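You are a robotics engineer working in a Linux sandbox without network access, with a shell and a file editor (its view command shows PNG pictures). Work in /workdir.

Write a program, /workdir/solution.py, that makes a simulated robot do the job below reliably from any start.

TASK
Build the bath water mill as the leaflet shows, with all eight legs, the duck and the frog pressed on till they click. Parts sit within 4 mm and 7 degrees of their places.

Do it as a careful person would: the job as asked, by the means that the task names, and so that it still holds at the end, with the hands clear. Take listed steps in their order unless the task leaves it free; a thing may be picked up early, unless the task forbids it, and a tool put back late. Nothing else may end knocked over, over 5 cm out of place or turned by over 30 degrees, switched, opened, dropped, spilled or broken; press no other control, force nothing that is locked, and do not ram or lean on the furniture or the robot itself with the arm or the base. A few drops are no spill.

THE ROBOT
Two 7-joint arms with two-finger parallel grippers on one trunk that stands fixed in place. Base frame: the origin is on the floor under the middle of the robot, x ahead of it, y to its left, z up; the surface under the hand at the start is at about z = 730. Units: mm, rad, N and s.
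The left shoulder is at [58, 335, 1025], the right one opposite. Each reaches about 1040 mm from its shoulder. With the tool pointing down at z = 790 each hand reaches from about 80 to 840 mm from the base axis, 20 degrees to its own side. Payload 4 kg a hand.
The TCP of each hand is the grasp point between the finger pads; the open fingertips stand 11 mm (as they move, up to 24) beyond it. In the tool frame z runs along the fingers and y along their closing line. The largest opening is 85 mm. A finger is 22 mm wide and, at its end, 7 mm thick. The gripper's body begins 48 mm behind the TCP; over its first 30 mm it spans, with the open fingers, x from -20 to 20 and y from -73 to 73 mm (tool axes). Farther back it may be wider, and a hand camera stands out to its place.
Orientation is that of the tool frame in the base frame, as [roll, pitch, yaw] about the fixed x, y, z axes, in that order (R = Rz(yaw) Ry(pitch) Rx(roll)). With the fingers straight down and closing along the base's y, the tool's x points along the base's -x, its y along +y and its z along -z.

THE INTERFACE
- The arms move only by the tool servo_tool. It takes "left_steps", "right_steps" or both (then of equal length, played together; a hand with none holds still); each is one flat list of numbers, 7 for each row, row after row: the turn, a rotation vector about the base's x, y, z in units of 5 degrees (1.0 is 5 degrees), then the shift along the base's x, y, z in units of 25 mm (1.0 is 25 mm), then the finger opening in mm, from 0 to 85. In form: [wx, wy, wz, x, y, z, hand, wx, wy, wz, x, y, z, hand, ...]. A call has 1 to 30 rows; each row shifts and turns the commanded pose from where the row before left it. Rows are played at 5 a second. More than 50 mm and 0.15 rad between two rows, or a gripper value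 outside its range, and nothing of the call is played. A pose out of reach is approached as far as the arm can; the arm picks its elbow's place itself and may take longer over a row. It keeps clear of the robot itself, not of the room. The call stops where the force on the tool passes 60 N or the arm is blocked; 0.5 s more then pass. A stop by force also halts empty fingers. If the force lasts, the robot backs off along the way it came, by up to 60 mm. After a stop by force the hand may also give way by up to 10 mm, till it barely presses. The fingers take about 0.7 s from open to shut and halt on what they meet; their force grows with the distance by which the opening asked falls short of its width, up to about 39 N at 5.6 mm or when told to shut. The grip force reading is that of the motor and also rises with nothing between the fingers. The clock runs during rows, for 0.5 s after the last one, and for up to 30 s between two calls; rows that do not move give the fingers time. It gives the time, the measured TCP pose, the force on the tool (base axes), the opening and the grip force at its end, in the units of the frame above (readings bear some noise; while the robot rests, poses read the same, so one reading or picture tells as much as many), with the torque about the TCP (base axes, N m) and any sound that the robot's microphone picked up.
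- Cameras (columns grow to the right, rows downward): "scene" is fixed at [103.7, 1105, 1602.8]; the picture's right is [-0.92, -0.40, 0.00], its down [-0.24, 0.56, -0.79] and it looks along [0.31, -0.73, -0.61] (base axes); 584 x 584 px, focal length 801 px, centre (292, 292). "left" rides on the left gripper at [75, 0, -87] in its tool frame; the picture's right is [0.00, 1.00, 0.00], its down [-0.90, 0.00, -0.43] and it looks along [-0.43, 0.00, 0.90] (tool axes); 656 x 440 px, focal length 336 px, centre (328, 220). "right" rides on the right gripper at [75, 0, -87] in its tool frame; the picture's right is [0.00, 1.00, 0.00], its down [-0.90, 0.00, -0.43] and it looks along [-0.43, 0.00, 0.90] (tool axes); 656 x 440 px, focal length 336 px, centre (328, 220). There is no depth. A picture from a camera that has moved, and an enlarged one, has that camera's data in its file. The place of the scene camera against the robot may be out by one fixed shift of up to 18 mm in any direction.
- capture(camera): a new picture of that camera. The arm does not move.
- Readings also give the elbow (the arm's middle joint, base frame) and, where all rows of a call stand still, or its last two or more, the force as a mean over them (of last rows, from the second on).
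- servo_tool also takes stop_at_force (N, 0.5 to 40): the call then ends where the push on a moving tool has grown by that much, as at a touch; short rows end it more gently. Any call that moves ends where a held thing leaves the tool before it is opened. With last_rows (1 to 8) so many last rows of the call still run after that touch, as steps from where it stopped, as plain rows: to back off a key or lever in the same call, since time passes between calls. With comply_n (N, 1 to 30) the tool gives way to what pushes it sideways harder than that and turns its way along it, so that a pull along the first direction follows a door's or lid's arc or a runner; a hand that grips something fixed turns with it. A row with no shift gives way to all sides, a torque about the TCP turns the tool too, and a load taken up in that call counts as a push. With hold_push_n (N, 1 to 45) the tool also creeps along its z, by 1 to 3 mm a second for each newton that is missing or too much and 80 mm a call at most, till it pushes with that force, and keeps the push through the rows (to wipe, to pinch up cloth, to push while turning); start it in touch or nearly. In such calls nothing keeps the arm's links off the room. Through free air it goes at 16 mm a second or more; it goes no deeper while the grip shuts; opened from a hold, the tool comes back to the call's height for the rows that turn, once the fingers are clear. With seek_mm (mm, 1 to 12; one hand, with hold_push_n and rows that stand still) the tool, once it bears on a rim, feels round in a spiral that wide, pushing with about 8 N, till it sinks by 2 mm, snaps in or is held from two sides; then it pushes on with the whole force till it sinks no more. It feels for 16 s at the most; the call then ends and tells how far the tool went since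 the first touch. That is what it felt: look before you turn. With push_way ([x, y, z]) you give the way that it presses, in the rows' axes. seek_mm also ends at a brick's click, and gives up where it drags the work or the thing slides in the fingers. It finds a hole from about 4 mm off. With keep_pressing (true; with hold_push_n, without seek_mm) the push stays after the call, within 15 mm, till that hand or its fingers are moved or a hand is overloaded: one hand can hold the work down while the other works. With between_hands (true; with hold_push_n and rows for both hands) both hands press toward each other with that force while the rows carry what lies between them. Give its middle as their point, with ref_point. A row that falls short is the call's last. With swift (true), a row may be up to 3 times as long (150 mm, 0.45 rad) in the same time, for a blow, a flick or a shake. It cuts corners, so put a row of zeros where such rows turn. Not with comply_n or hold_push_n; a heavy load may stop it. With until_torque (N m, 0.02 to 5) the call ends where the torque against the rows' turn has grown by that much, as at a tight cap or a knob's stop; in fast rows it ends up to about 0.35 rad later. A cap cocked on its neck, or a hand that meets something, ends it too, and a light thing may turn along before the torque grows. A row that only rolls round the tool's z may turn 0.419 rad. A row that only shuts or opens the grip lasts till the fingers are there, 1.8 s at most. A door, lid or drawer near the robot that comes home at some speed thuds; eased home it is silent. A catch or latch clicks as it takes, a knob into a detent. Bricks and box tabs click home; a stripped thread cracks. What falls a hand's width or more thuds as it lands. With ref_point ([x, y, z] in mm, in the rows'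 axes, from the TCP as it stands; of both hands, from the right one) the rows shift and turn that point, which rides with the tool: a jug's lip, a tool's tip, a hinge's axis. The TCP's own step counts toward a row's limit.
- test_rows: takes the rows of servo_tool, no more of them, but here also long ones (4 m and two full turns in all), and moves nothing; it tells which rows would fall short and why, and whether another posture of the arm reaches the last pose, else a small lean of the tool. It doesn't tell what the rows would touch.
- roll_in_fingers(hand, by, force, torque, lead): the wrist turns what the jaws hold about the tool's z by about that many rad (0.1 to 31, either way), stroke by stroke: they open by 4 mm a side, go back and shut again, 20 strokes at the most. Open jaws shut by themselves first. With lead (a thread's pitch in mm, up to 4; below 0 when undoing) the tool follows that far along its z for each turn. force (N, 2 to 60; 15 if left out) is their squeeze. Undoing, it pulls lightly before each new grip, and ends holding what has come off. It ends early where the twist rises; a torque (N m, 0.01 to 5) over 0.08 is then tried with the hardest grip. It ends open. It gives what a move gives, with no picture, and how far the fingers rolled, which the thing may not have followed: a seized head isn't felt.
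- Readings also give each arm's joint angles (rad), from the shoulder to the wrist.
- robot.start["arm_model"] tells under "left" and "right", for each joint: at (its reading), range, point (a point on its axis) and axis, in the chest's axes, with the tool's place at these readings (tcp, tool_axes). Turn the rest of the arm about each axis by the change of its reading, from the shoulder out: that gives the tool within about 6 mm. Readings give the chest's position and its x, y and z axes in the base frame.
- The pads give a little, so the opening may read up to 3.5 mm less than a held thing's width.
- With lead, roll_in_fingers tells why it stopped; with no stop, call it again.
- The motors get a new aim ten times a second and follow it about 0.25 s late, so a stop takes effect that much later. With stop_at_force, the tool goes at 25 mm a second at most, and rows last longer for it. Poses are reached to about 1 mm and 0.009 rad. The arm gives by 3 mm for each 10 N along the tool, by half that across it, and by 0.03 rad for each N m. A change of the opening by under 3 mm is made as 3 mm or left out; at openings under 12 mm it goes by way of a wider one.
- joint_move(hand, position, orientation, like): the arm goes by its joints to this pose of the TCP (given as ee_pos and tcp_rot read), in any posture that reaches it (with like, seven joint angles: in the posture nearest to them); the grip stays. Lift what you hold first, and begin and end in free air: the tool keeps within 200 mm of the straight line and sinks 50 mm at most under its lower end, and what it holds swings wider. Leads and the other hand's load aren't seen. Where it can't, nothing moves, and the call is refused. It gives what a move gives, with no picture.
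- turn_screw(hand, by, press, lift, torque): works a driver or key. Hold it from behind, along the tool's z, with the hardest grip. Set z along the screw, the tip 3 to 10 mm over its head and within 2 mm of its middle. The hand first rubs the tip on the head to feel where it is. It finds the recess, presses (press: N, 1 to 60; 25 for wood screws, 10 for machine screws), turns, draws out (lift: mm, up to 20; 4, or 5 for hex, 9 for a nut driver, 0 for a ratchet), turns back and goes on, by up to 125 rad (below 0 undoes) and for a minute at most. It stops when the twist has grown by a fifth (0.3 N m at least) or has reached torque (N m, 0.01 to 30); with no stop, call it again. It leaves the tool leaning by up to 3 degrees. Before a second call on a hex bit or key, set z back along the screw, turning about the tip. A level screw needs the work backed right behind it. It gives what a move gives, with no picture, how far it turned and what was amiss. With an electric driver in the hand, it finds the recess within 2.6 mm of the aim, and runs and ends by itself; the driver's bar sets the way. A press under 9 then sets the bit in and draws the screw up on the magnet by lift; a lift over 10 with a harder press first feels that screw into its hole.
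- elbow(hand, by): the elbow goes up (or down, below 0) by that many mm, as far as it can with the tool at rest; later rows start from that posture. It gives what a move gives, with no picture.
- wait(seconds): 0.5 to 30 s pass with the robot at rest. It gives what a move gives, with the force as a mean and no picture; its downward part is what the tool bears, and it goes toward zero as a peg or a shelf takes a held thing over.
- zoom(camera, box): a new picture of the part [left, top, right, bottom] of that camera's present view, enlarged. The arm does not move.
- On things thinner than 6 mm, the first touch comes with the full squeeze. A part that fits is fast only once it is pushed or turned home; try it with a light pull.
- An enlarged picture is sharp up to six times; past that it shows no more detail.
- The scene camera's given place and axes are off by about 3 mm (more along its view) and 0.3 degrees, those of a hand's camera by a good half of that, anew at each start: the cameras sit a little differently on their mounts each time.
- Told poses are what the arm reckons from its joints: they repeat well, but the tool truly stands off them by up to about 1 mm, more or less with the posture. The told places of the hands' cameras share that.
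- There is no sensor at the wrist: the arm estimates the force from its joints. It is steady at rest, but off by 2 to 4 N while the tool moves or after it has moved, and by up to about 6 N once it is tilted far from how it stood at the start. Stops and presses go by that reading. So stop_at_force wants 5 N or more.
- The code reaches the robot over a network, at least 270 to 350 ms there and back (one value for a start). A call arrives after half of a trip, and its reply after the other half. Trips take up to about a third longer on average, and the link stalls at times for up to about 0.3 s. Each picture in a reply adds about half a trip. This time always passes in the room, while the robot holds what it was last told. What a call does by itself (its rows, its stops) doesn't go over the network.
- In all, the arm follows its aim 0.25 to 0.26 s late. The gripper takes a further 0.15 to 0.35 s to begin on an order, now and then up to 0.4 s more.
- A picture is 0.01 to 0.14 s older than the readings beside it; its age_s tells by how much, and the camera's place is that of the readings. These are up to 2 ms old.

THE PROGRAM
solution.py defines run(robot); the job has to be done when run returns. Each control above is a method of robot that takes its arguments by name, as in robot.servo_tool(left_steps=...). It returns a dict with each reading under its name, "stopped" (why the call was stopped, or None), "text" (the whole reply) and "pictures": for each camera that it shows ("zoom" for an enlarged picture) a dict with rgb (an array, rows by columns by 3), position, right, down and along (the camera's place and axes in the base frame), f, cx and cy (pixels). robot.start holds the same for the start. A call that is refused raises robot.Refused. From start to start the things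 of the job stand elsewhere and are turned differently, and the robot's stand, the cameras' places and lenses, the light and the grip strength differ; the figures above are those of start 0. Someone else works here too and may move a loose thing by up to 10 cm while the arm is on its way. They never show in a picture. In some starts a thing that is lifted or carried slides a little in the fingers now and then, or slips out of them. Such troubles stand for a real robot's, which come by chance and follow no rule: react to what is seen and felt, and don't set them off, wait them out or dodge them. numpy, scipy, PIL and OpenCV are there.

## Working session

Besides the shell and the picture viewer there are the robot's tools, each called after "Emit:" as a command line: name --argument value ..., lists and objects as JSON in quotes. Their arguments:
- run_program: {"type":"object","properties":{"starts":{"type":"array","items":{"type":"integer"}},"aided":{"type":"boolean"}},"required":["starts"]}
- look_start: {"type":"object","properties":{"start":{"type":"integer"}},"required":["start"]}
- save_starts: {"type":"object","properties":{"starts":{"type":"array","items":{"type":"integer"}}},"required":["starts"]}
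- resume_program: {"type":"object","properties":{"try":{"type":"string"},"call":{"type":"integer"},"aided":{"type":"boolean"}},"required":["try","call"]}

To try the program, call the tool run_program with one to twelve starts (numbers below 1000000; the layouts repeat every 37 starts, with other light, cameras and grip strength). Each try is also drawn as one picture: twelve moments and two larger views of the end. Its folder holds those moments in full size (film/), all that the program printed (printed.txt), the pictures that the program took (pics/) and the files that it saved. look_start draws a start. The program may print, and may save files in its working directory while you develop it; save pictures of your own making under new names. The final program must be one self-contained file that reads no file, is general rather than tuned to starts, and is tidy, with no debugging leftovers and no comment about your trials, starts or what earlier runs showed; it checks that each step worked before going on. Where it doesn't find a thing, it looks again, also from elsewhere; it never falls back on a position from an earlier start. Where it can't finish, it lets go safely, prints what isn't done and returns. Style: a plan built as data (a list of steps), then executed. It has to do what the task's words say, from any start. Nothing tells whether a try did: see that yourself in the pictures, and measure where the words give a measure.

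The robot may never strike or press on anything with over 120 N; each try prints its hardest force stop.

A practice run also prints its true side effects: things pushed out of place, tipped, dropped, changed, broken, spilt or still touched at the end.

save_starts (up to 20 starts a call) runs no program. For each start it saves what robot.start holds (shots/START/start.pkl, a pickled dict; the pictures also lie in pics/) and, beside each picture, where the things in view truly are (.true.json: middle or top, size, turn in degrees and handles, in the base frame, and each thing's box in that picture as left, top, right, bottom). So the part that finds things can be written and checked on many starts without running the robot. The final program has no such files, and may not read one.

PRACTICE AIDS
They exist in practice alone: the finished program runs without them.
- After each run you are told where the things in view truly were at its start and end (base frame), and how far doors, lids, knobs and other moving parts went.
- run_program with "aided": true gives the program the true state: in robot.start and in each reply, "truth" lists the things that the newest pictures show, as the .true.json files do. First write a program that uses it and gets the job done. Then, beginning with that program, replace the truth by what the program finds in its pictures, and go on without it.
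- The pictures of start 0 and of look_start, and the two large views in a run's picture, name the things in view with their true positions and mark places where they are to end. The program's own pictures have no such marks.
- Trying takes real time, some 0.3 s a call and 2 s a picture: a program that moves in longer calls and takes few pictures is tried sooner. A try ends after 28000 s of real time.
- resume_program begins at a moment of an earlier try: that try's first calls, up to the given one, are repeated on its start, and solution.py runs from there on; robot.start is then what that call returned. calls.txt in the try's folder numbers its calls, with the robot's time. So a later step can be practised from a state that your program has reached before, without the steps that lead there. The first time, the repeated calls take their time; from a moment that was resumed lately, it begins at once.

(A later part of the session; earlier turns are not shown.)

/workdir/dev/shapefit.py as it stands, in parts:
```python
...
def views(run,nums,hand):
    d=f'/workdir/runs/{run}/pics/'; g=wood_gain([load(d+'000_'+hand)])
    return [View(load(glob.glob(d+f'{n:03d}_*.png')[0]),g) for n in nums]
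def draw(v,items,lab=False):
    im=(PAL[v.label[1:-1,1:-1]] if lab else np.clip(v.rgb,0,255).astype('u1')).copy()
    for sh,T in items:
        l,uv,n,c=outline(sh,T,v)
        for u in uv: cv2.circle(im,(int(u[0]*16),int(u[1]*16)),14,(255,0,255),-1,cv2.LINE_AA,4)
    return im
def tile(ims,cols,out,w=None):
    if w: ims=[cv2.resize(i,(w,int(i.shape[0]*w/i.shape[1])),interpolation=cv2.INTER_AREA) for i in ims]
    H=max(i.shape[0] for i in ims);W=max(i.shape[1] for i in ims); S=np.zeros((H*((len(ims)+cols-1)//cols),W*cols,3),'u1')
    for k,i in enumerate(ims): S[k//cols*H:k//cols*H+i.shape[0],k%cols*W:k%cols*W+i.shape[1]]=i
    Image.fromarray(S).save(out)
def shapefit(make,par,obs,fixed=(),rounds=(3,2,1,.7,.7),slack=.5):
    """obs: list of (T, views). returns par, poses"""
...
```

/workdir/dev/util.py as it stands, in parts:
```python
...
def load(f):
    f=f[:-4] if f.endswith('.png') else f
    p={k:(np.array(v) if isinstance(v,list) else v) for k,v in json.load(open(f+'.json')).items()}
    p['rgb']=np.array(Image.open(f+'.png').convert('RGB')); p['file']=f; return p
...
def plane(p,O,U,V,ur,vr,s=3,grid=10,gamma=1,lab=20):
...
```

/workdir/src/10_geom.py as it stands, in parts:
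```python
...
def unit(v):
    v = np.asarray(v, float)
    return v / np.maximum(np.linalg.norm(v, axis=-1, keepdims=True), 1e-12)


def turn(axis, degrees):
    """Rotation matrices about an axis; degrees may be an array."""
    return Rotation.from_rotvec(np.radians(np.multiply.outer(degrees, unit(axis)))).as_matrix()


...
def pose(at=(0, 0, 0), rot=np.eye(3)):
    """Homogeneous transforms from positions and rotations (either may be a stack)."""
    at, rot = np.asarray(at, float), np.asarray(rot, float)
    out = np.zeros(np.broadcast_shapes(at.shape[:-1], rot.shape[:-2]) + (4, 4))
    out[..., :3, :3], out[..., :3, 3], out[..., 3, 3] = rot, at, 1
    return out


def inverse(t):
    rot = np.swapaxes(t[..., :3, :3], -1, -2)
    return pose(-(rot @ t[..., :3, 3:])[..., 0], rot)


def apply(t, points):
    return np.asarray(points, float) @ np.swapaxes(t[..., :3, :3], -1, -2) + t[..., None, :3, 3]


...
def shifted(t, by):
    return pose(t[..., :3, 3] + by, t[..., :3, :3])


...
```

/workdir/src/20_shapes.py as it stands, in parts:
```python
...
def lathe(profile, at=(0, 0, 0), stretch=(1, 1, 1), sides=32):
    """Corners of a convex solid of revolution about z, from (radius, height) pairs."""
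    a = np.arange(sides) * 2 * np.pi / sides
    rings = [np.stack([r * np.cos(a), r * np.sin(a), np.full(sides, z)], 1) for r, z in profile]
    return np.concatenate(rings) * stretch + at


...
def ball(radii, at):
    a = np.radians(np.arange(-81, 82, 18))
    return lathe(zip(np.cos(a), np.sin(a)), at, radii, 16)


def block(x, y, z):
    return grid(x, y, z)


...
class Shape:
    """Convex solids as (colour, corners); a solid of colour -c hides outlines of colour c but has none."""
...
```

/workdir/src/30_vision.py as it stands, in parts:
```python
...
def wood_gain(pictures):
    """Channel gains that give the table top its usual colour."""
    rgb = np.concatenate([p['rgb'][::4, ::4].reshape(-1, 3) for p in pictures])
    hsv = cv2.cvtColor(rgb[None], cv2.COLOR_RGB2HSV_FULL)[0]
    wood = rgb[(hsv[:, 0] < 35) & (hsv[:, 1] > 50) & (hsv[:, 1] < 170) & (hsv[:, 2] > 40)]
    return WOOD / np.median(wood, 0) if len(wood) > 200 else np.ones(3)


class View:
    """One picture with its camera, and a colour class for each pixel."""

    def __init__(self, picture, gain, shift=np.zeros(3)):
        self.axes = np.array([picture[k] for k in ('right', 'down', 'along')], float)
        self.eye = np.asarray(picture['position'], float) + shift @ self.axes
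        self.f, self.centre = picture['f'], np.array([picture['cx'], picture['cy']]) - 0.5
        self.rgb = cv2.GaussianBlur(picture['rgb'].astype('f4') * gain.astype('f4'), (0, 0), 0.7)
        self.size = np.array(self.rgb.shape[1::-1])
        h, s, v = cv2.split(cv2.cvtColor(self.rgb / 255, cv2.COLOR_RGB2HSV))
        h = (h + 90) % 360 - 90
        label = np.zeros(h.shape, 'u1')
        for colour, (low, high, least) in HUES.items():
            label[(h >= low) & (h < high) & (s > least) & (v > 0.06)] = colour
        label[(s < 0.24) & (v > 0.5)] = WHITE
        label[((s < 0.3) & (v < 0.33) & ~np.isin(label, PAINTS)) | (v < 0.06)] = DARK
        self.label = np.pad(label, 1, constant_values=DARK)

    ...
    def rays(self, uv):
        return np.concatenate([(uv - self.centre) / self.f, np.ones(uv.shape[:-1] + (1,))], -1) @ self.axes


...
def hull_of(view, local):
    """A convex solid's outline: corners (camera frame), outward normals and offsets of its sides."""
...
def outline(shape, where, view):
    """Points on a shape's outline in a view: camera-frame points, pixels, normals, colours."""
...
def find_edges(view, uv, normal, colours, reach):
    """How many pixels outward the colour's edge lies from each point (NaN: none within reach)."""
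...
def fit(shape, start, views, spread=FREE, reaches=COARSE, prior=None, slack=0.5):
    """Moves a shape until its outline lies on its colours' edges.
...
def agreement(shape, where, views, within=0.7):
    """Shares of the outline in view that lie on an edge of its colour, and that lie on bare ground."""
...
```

View /workdir/tmp/a.png

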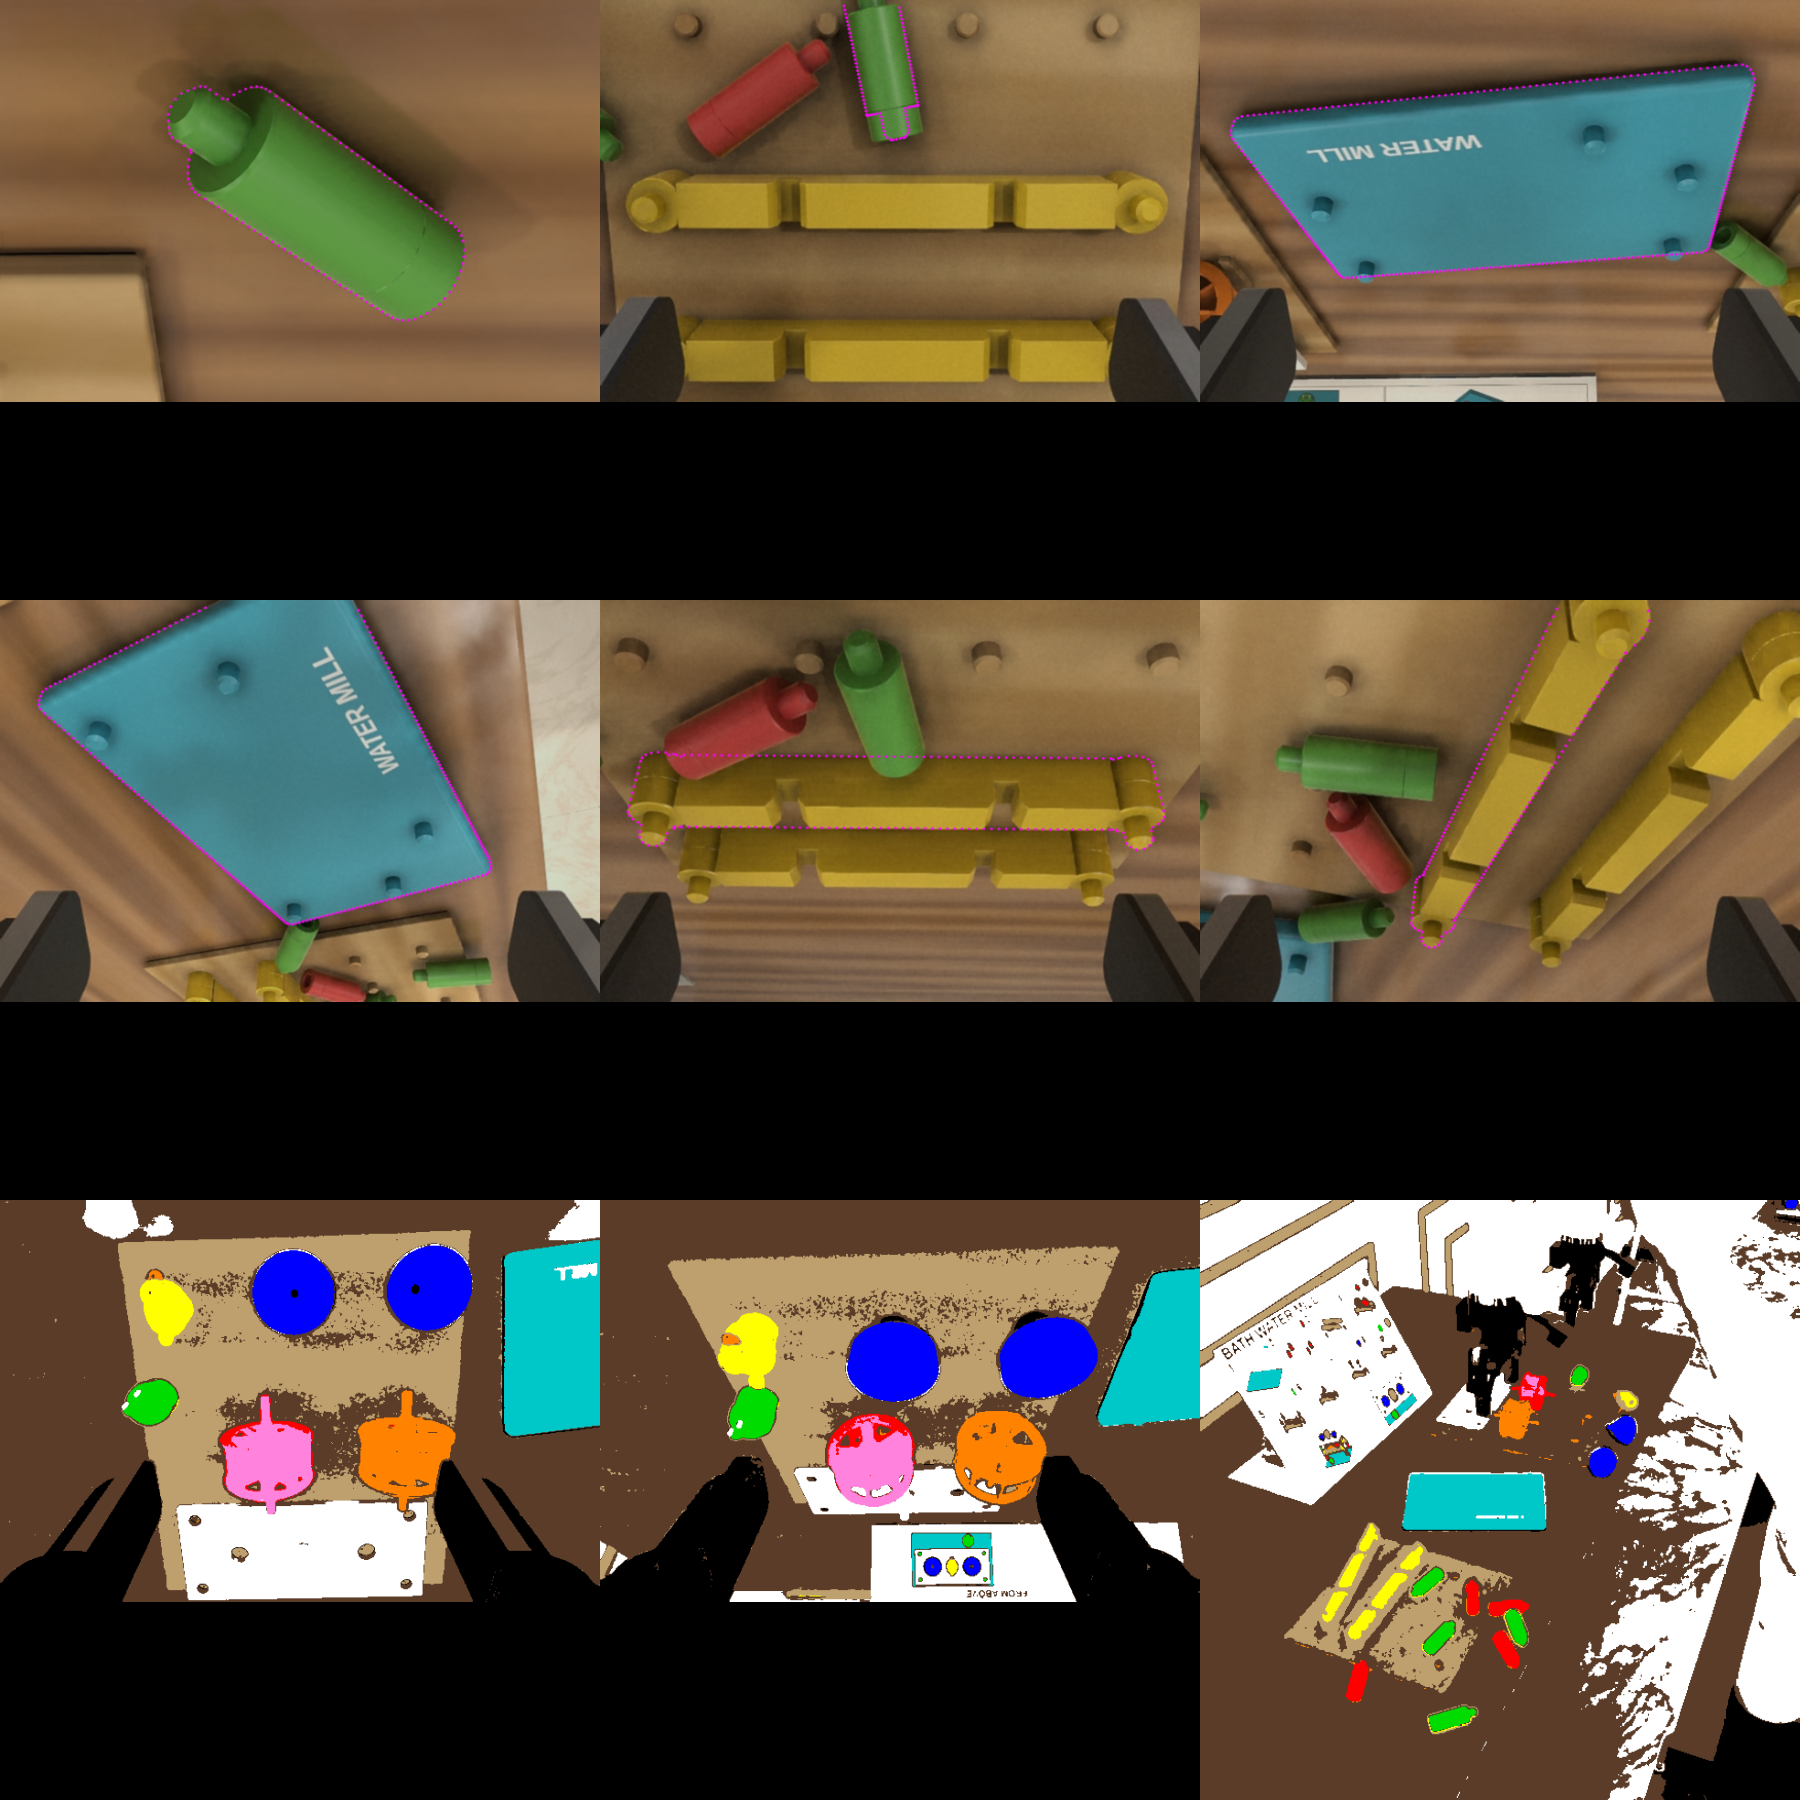

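```bash
cd /workdir/dev; cat > m2.py <<'E'
from shapefit import *
A='005_start0';B='006_start23'
def leg(r=10.5,h=48,sr=5,sh=58.7,tr=3.3,H=61): return Shape([(GREEN,rod(r,0,h)),(GREEN,lathe([(sr,h-1),(sr,sh),(tr,H)]))])
def lying(c,yaw,half,t=90): 
    R=turn(EZ,yaw)@turn(EX,t); return pose(np.array(c)-R[:,2]*half,R)
obs=[(lying([427,527,741],-47,30.5),views(A,[47,51],'left')),(lying([570,327,749],167,30.5),views(A,[44,55,58],'left')),(lying([504,264,748],281,30.5),views(B,[83,86,88],'left'))]
p,ims=shapefit(leg,dict(r=10.5,h=49.5,sr=5,sh=59,tr=3.,H=61),obs)
def hop(R=27,H=52,h1=40,r0=11,h0=15,sr=7,c=2,tr=5): return Shape([(BLUE,lathe([(r0,h0),(R,h1),(R,H)],sides=40)),(BLUE,lathe([(tr,0),(sr,c),(sr,h0+1)]))])
vs=views(A,[17,21],'right')
best=max([fit(hop(),lying([431,-197,751],y,26,75),vs) for y in range(0,360,30)],key=lambda T:agreement(hop(),T,vs)[0])
p,i1=shapefit(hop,dict(R=27,H=52,h1=40,r0=11,h0=15,sr=7,c=2,tr=5),[(best,vs),(pose([430,-225,740]),views(B,[44,47,49],'right'))],fixed=['R'])
def wheel(R=36,a=17,t=2.5,hr=7.5,hl=24,ar=3.5,al=50): return Shape([(ORANGE,rod(R,a-t,a)),(ORANGE,rod(R,-a,t-a)),(-ORANGE,rod(R-.8,-a,a)),(ORANGE,lathe([(hr-1.5,-hl),(hr,1.5-hl),(hr,hl-1.5),(hr-1.5,hl)])),(ORANGE,lathe([(ar-.7,-al),(ar,.7-al),(ar,al-.7),(ar-.7,al)]))])
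p,i2=shapefit(wheel,dict(R=36,a=19,t=2.5,hr=7.5,hl=24,ar=3.7,al=50),[(lying([553,-228,774],92,0),views(B,[52,54,57],'right')),(lying([612,-122,774],93,0),views(A,[24,28],'right'))])
def deck(L=110,W=49,t=5,hx=95,hy=35,hr=6,fx=50,fr=8):
    ring=lambda r,z,x,y:lathe([(r,z)],(x,y,0))
    return Shape([(WHITE,block((-L,L),(-W,W),(0,t)))],[(ring(r,t,x,y),ring(r,0,x,y)) for r,x,y in [(hr,a*hx,b*hy) for a in(-1,1) for b in(-1,1)]+[(fr,-fx,0),(fr,fx,0)]])
p,i3=shapefit(deck,dict(L=110,W=49,t=5,hx=94.5,hy=34,hr=6,fx=52,fr=8),[(pose([661,-307,746],turn(EZ,-88)),views(B,[59,62,64],'right')),(pose([721,-200,746],turn(EZ,-87)),views(A,[32,35],'right'))])
def frog(fr=15,fh=12,r1=13,z1=12,r2=17,z2=20,r3=15,z3=29,r4=8,z4=35,ex=7,ey=6.5,ez=37,er=5):
    return Shape([(GREEN,rod(fr,0,fh)),(GREEN,lathe([(r1,z1),(r2,z2),(r3,z3),(r4,z4)]))]+[(GREEN,ball((er,)*3,(ex,y,ez))) for y in(-ey,ey)])
vs=views(B,[25,29,33,36,40],'right'); 
best=max([fit(frog(),pose([518,-430,738],turn(EZ,y)),vs,spread=(3,3,30,30,30,2)) for y in range(0,360,30)],key=lambda T:agreement(frog(),T,vs)[0])
vs2=views(A,[10,14],'right')
b2=max([fit(frog(),lying([570,-365,747],0,20)@pose(rot=turn(EZ,y)),vs2) for y in range(0,360,30)],key=lambda T:agreement(frog(),T,vs2)[0])
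p,i4=shapefit(frog,dict(fr=15,fh=12,r1=13,z1=12,r2=17,z2=20,r3=15,z3=29,r4=8,z4=35,ex=7,ey=6.5,ez=37,er=5),[(best,vs),(b2,vs2)])
def duck(fr=15,fh=12,r1=10,z1=12,r2=17,z2=20,r3=16,z3=27,r4=9,z4=33,s=1.4,hx=11,hz=40,hr=10.5,tx=-22,tz=31,tr=5.5,tl=7,th=5.5,bx=0):
    return Shape([(YELLOW,rod(fr,0,fh)),(YELLOW,lathe([(r1,z1),(r2,z2),(r3,z3),(r4,z4)],(bx,0,0),(s,1,1),16)),(YELLOW,ball((hr,)*3,(hx,0,hz))),(YELLOW,ball((tl,tr,th),(tx,0,tz)))])
vs=views(B,[7,11,15,18,22],'right'); vs2=views(A,[3,7],'right')
best=fit(duck(),pose([444,-409,738],turn(EZ,182)),vs,spread=(3,3,30,30,30,2))
b2=max([fit(duck(),lying([450,-303,752],a,22,t)@pose(rot=turn(EZ,y)),vs2) for y in range(0,360,45) for a in(30,60) for t in (90,110)],key=lambda T:agreement(duck(),T,vs2,1.5)[0])
p,i5=shapefit(duck,dict(fr=15,fh=12,r1=10,z1=12,r2=17,z2=20,r3=16,z3=27,r4=9,z4=33,s=1.4,hx=11,hz=40,hr=10.5,tx=-22,tz=31,tr=5.5,tl=7,th=5.5,bx=0),[(best,vs),(b2,vs2)],rounds=(4,3,2,1.5,1,.7,.7))
tile([i1[0],i2[0],i2[2],i3[0],i4[2],i4[4],i4[6],i5[0],i5[1],i5[4],i5[5],i5[6]],4,'/workdir/tmp/a.png',480)
E
time python3 m2.py
```

```text
{'r': '10.40±0.03', 'h': '49.17±0.12', 'sr': '4.94±0.05', 'sh': '58.51±0.21', 'tr': '3.23±0.24', 'H': '60.40±0.16'} rms 0.34
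  at [448.  549.5 741.3] mid [425.9 528.9 741.2] rpy [ 90.1   1.4 -46.9] drift [0.2 0.3 0.6]
  at [562.3 299.7 748.8] mid [569.2 329.1 748.7] rpy [ 90.1 -29.  166.8] drift [0.3 0.1 0.1]
  at [534.5 269.2 748.4] mid [504.9 263.6 748.5] rpy [ 90.   22.4 -79.3] drift [0.9 0.1 0.6]
{'H': '51.81±0.40', 'h1': '40.14±0.42', 'r0': '11.50±1.59', 'h0': '15.04±2.54', 'sr': '7.48±0.23', 'c': '1.81±0.67', 'tr': '6.08±0.59'} rms 0.35
  at [ 456.8 -203.3  741.2] mid [ 433.2 -195.3  748.2] rpy [  74.3   -2.4 -108.2] drift [1.3 0.1 0.3]
  at [ 429.4 -222.8  740.3] mid [ 429.3 -222.9  766.3] rpy [ 0.2 -0.4  2.4] drift [0.2 0.3 0.2]
{'R': '35.77±0.09', 'a': '17.86±0.07', 't': '2.64±0.18', 'hr': '7.92±0.19', 'hl': '25.21±0.16', 'ar': '3.97±0.04', 'al': '49.66±0.15'} rms 0.35
  at [ 552.1 -226.5  774.9] mid [ 552.1 -226.5  774.9] rpy [90.2  2.2 92.1] drift [0.4 0.6 0.2]
  at [ 614.7 -120.   771.4] mid [ 614.7 -120.   771.4] rpy [89.9  1.7 92.6] drift [1.3 0.1 0.6]
{'L': '110.02±0.27', 'W': '48.78±0.13', 't': '6.83±0.27', 'hx': '95.22±0.26', 'hy': '36.07±0.13', 'hr': '5.97±0.11', 'fx': '58.13±0.17', 'fr': '8.76±0.09'} rms 0.25
  at [ 660.3 -304.7  746.7] mid [ 660.3 -304.7  750.1] rpy [  0.1   0.1 -88. ] drift [0.2 0.5 0.2]
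  at [ 724.3 -197.5  742.5] mid [ 724.3 -197.5  745.9] rpy [ -0.   -0.  -87.4] drift [0.8 0.1 0.8]
{'fr': '15.78±0.04', 'fh': '11.76±0.10', 'r1': '14.33±0.19', 'z1': '12.35±0.22', 'r2': '17.07±0.04', 'z2': '18.52±0.26', 'r3': '16.07±0.08', 'z3': '27.55±0.16', 'r4': '9.05±0.24', 'z4': '34.97±0.16', 'ex': '6.05±0.19', 'ey': '7.03±0.10', 'ez': '35.06±0.17', 'er': '5.36±0.13'} rms 0.41
  at [ 517.3 -428.6  738.6] mid [ 517.3 -428.5  758.8] rpy [ 1.000e-01 -1.000e-01 -1.358e+02] drift [0.5 0.3 0.1]
  at [ 568.8 -353.3  742.5] mid [ 569.9 -373.4  744.5] rpy [ -84.5   -4.2 -177.3] drift [1.5 0.1 0.5]
{'fr': '14.03±0.05', 'fh': '10.74±0.66', 'r1': '10.63±1.97', 'z1': '11.65±2.26', 'r2': '15.81±0.09', 'z2': '17.64±0.22', 'r3': '16.25±0.06', 'z3': '24.56±0.17', 'r4': '8.12±0.30', 'z4': '34.07±0.28', 's': '1.31±0.01', 'hx': '10.49±0.19', 'hz': '40.17±0.17', 'hr': '10.23±0.07', 'tx': '-20.56±0.16', 'tz': '30.30±0.16', 'tr': '5.19±0.06', 'tl': '6.05±0.13', 'th': '5.18±0.12', 'bx': '0.05±0.10'} rms 0.34
  at [ 443.7 -407.7  738.8] mid [ 446.2 -407.7  764. ] rpy [-1.000e-01  1.000e-01 -1.781e+02] drift [0.3 0.3 0.3]
  at [ 434.  -296.7  751. ] mid [ 448.3 -315.8  742.6] rpy [109.  -29.9  32.5] drift [1.3 0.  0.6]
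real	0m12.334s
user	0m14.543s
sys	0m0.205s
```

View /workdir/tmp/a.png

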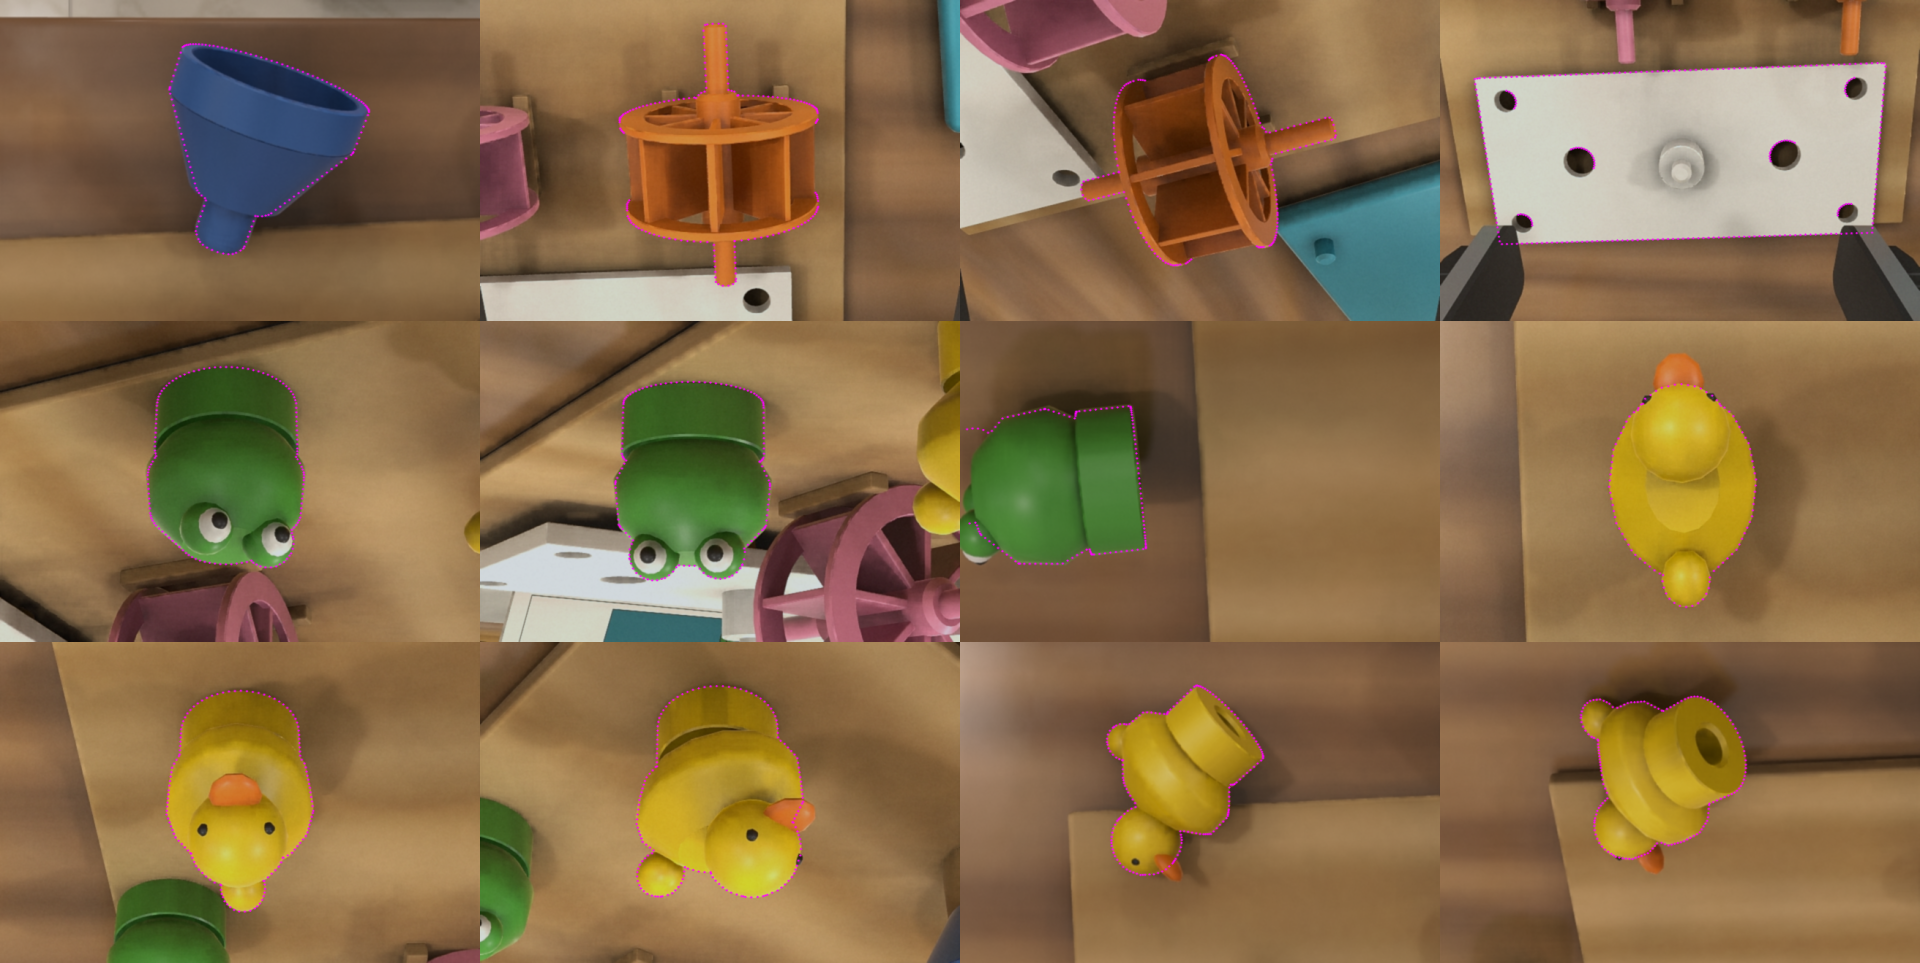

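```bash
cd /workdir/dev; cat > m3.py <<'E'
from shapefit import *
A='005_start0';B='006_start23'
def tri(vs,uvs):
    M=np.zeros((3,3));b=np.zeros(3)
    for v,uv in zip(vs,uvs):
        d=unit(v.rays(np.array(uv,float))); Q=np.eye(3)-np.outer(d,d); M+=Q;b+=Q@v.eye
    return np.linalg.solve(M,b)
def pl(run,n,T,z,ur,vr,s=3,U=0,V=1,**k):
    p=load(glob.glob(f'/workdir/runs/{run}/pics/{n:03d}_*.png')[0]); W=3-U-V
    return np.array(plane(p,T[:3,3]+T[:3,W]*z,T[:3,U],T[:3,V],ur,vr,s=s,**k))
Tb=pose([459.2,-22.9,730.8],turn(EZ,-81.8))
Tbeam=pose([561,269.1,738.1],turn(EZ,-90.2))
Td=pose([660.3,-304.7,746.7],turn(EZ,-88))
ims=[pl(B,74,Tb,27,(-125,125),(-80,80),3.6),pl(B,77,Tb,27,(-125,125),(-80,80),3.6),
 np.vstack([pl(B,83,Tbeam,23.3,(-110,110),(-20,20),4),pl(B,86,Tbeam,-9,(-110,110),(-5,45),4,0,2),pl(B,62,Td,0,(-40,40),(-5,45),4,0,2).repeat(1,1).take(np.arange(880).clip(0,319),1)]),
 pl(B,91,pose([535,270,738],turn(EZ,-90)),0,(-140,140),(-135,135),2.2),
 pl(A,27,pose([607,-205,738+-3],turn(EZ,-87)),0,(-160,160),(-180,180),1.7),
 pl(B,67,pose([550.3,-309,738.7],turn(EZ,-88)),0,(-160,160),(-180,180),1.7)]
tile(ims,2,'/workdir/tmp/a.png')
E
python3 m3.py; cd ..; python3 - <<'E'
import json,glob,collections
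S=collections.defaultdict(set)
for f in glob.glob('shots/*/pics/*.true.json'):
    for t in json.load(open(f))['things']: S[t['name']].add(tuple(t['size']))
print(dict(S))
E
```

```text
{'water mill base': {(240.0, 150.0, 27.0)}, 'yellow notched beam': {(212.0, 22.0, 35.0)}, 'orange paddle wheel': {(72.0, 100.0, 72.0)}, 'pink paddle wheel': {(72.0, 100.0, 72.0)}, 'white mill deck': {(220.0, 98.0, 36.0)}, 'blue mill hopper': {(54.0, 54.0, 52.0)}, 'red mill leg': {(21.0, 21.0, 61.0)}, 'green mill leg': {(21.0, 21.0, 61.0)}}
```

View /workdir/tmp/a.png

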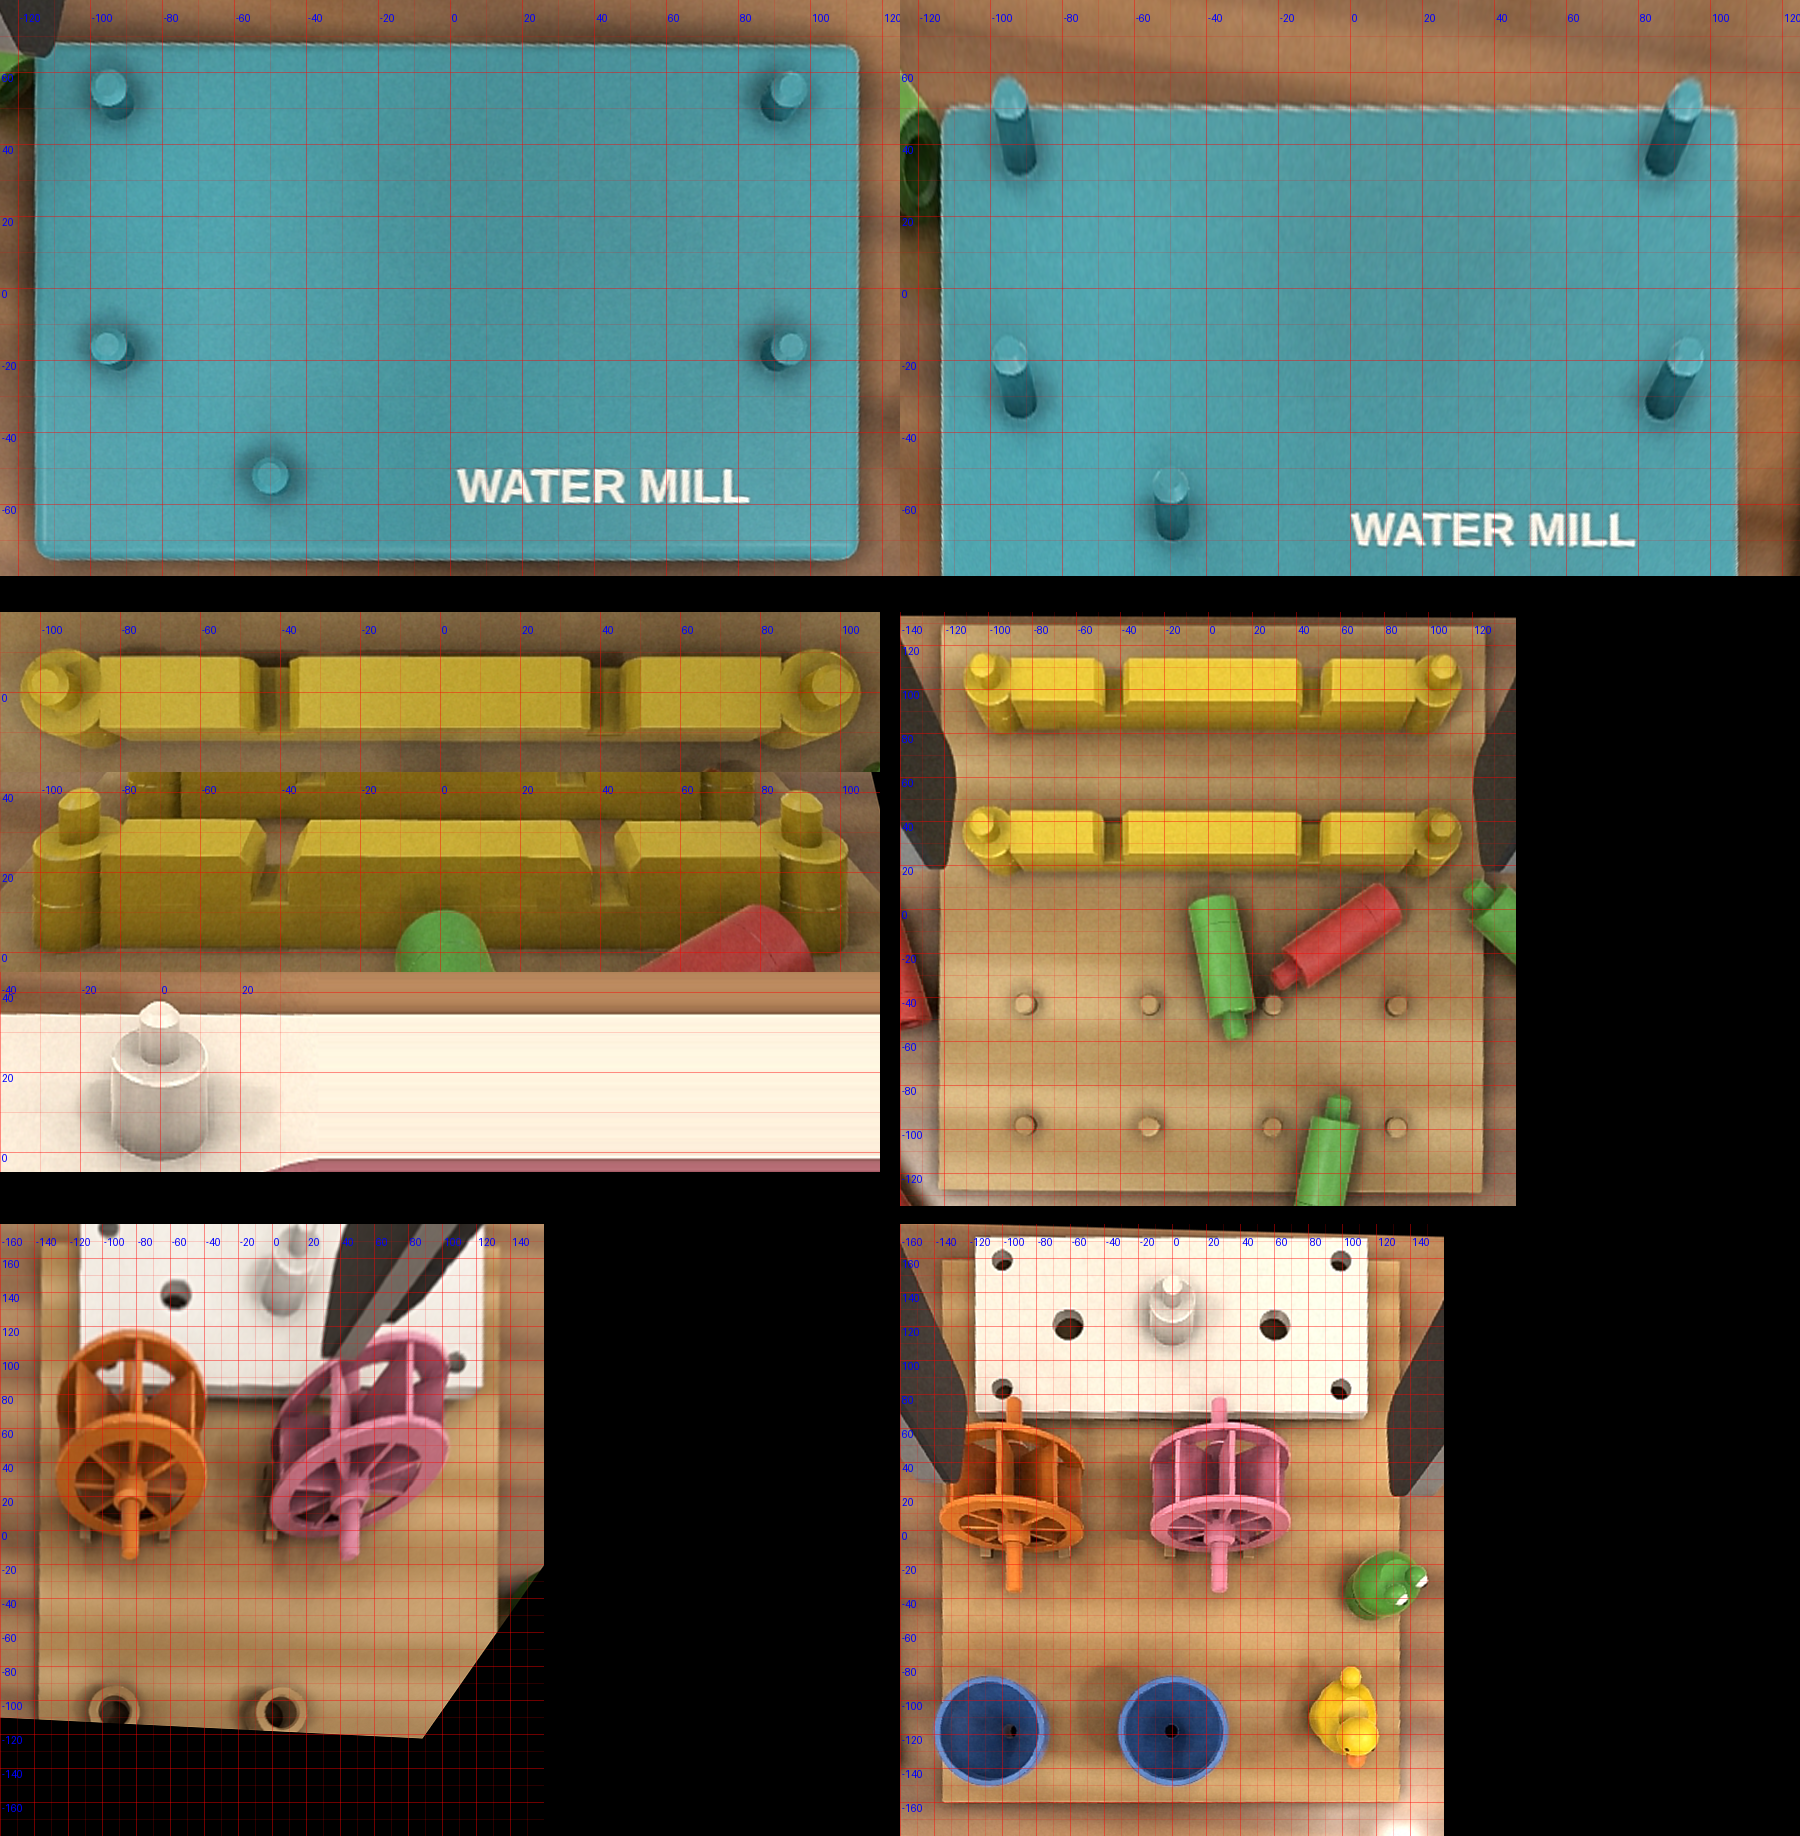

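```bash
cd /workdir/dev
cat > m4.py <<'E'
from shapefit import *
AX=np.array([[0,1,0],[-0.9018,0,-0.4322],[-0.4322,0,0.9018]])
ims=[];M=[]
for s in range(27):
    st=pickle.load(open(f'../shots/{s}/start.pkl','rb'))
    for h in('left','right'):
        p=st['pictures'][h]; R=Rotation.from_euler('xyz',st[h+'_tcp_rot']).as_matrix()
        M.append(np.r_[R.T@(p['position']-st[h+'_ee_pos']),R.T@p['along'],R.T@p['right']])
        ims.append(p['rgb'])
print(np.mean(M,0).round(4),np.std(M,0).round(4))
tile([cv2.resize(i[255:385,110:240],None,fx=2.4,fy=2.4,interpolation=cv2.INTER_CUBIC) for i in ims[:12]],6,'/workdir/tmp/a.png')
E
python3 m4.py
```

```text
[ 7.49098e+01  4.33000e-02 -8.73215e+01 -4.30400e-01 -1.00000e-04
  9.02600e-01 -0.00000e+00  1.00000e+00  0.00000e+00] [7.111e-01 8.068e-01 2.363e-01 1.000e-03 1.000e-03 5.000e-04 1.000e-03
 0.000e+00 1.100e-03]
```

View /workdir/tmp/a.png

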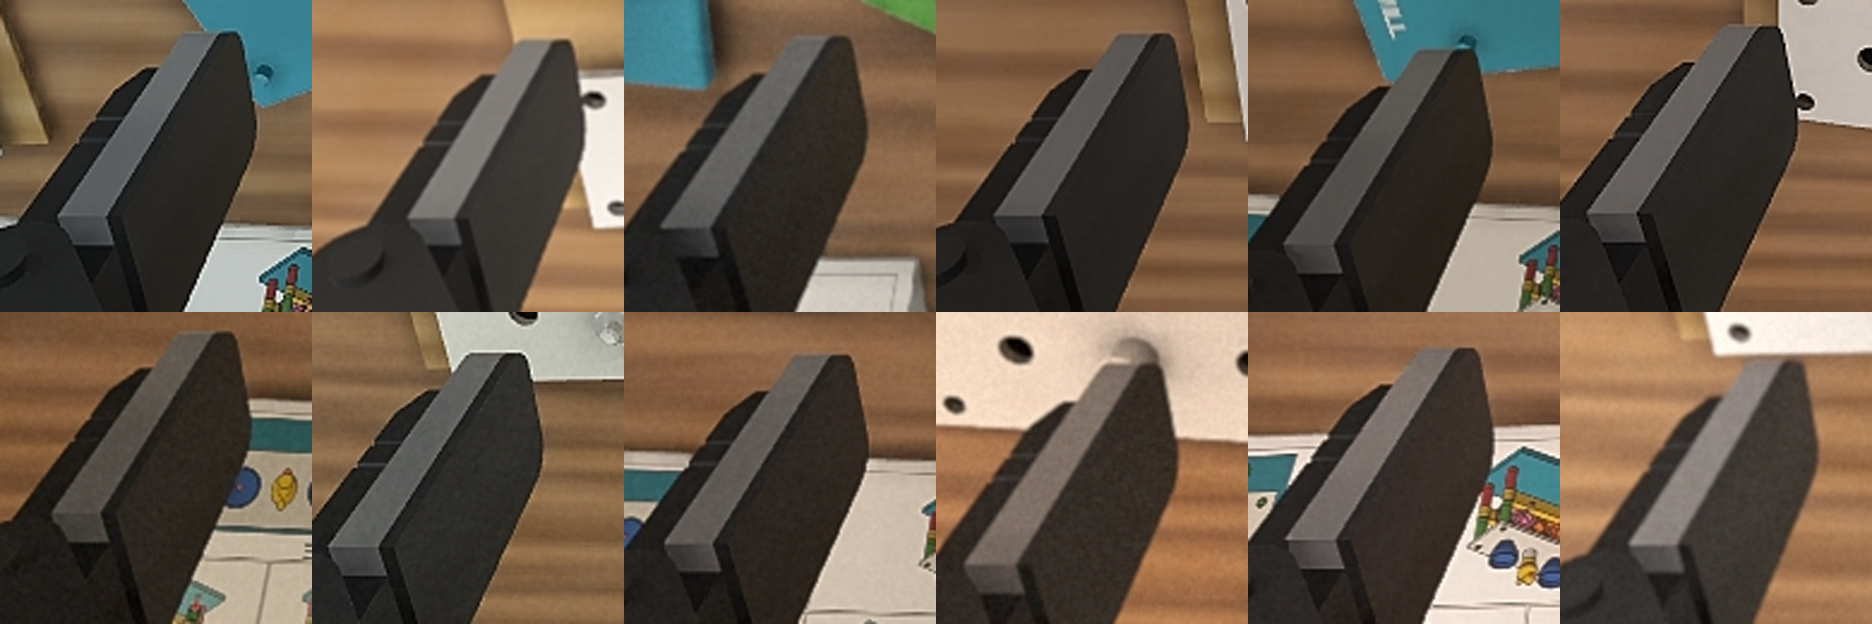

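```bash
cd /workdir; python3 - <<'E'
s=open('src/30_vision.py').read()
s=s.replace("def __init__(self, picture, gain, shift=np.zeros(3)):","def __init__(self, picture, gain, shift=np.zeros(3), dark=0.33):")
s=s.replace("((s < 0.3) & (v < 0.33) &","((s < 0.3) & (v < dark) &")
open('src/30_vision.py','w').write(s)
E
cd dev; cat > m5.py <<'E'
from shapefit import *
AX=np.array([[0,1,0],[-0.9026,0,-0.4304],[-0.4304,0,0.9026]])
vs=[]
for s in range(27):
    st=pickle.load(open(f'../shots/{s}/start.pkl','rb'))
    for h in('left','right'):
        p=dict(st['pictures'][h]); p.update(position=np.array([75,0,-87.3]),right=AX[0],down=AX[1],along=AX[2])
        vs.append(View(p,wood_gain([p]),dark=.58))
def pads(w=42.5,t=7,hx=11,tip=11,r=6,bt=13,bx=7.5,bz=4,cr=2):
    a=np.radians(np.arange(0,91,22.5)); prof=[(s*(hx-r+r*np.cos(b)),tip-r+r*np.sin(b)) for s in(-1,1) for b in a]+[(-hx,-26),(hx,-26)]
    S=[]
    for s in(-1,1):
        S.append((DARK,np.array([(x,s*y,z) for x,z in prof for y in(w,w+t)])))
        S.append((-DARK,block((-10,10),(s*(w+4),s*(w+15)),(-45,6))))
        S.append((-DARK,block((-20,20),(s*(w-4),s*(w+15)),(-45,-24))))
    return Shape(S)
P=dict(w=42.5,t=7,hx=11,tip=11,r=6)
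for it in range(3):
    sh=pads(**P)
    Ts=[fit(sh,pose(),[v],spread=(.01,.01,.01,3,3,3),reaches=(5,3,2,1,.8,.8)) for v in vs]
    d=np.array([T[:3,3] for T in Ts]); print(d.mean(0).round(2),d.std(0).round(2),(d@AX.T).std(0).round(2),np.round(np.percentile([agreement(sh,T,[v])[0] for T,v in zip(Ts,vs)],[0,10,50]),2))
    # shape step with per-view shift
    E=[]
    for T,v in zip(Ts,vs):
        l,uv,n,c=outline(sh,T,v); m=find_edges(v,uv,n,c,3); ok=~np.isnan(m); E.append(((uv+m[:,None]*n)[ok],(l[:,2]/v.f)[ok]))
    names=['t','hx','tip','r']
    def res(x):
        p=dict(P);p.update({k:P[k]+x[i] for i,k in enumerate(names)}); s=pads(**p); out=[]
        for k,(v,(e,sc)) in enumerate(zip(vs,E)):
            tc=inverse(pose(v.eye,v.axes.T))@shifted(Ts[k],x[4+3*k:7+3*k])
            r=np.min([(e@h[1].T-h[2]).max(1) for h in [hull_of(v,apply(tc,s.solids[j][1])) for j in(0,3)]],0)*sc/.25
            out.append(np.sign(r)*np.sqrt(np.log1p(r*r))*.5)
        return np.concatenate(out+[(d.ravel()+x[4:])/1.8])
    x=least_squares(res,np.zeros(4+3*54),diff_step=None,x_scale=1,max_nfev=4,jac='2-point').x
    P.update({k:P[k]+x[i] for i,k in enumerate(names)}); print(P)
print(d[[0,1,46,47]].round(2))
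tile([cv2.resize(draw(v,[(sh,T)])[255:385,110:240],None,fx=2.4,fy=2.4,interpolation=cv2.INTER_CUBIC) for v,T in zip(vs[:6],Ts)],6,'/workdir/tmp/a.png')
E
time python3 m5.py
```

```text
[ 0.41  0.05 -0.09] [1.36 1.09 1.92] [1.09 1.1  2.08] [0.75 0.86 0.95]
{'w': 42.5, 't': np.float64(6.493482241159102), 'hx': np.float64(10.88911478645449), 'tip': np.float64(10.675598102505962), 'r': np.float64(4.782732410499317)}
[ 0.29  0.05 -0.  ] [1.36 1.09 1.94] [1.09 1.12 2.09] [0.78 0.89 0.98]
{'w': 42.5, 't': np.float64(6.468299915508863), 'hx': np.float64(10.902221889763076), 'tip': np.float64(10.671915942134964), 'r': np.float64(4.818207346110305)}
[ 0.3   0.05 -0.  ] [1.36 1.08 1.94] [1.08 1.12 2.09] [0.82 0.89 0.96]
{'w': 42.5, 't': np.float64(6.469638903602635), 'hx': np.float64(10.902099525791801), 'tip': np.float64(10.675103308236801), 'r': np.float64(4.823155467560234)}
[[ 0.98  1.49  0.3 ]
 [-2.76  2.75  3.51]
 [-1.18 -1.32  1.94]
 [ 0.75 -0.1  -0.47]]
real	0m15.594s
user	0m16.431s
sys	0m0.440s
```

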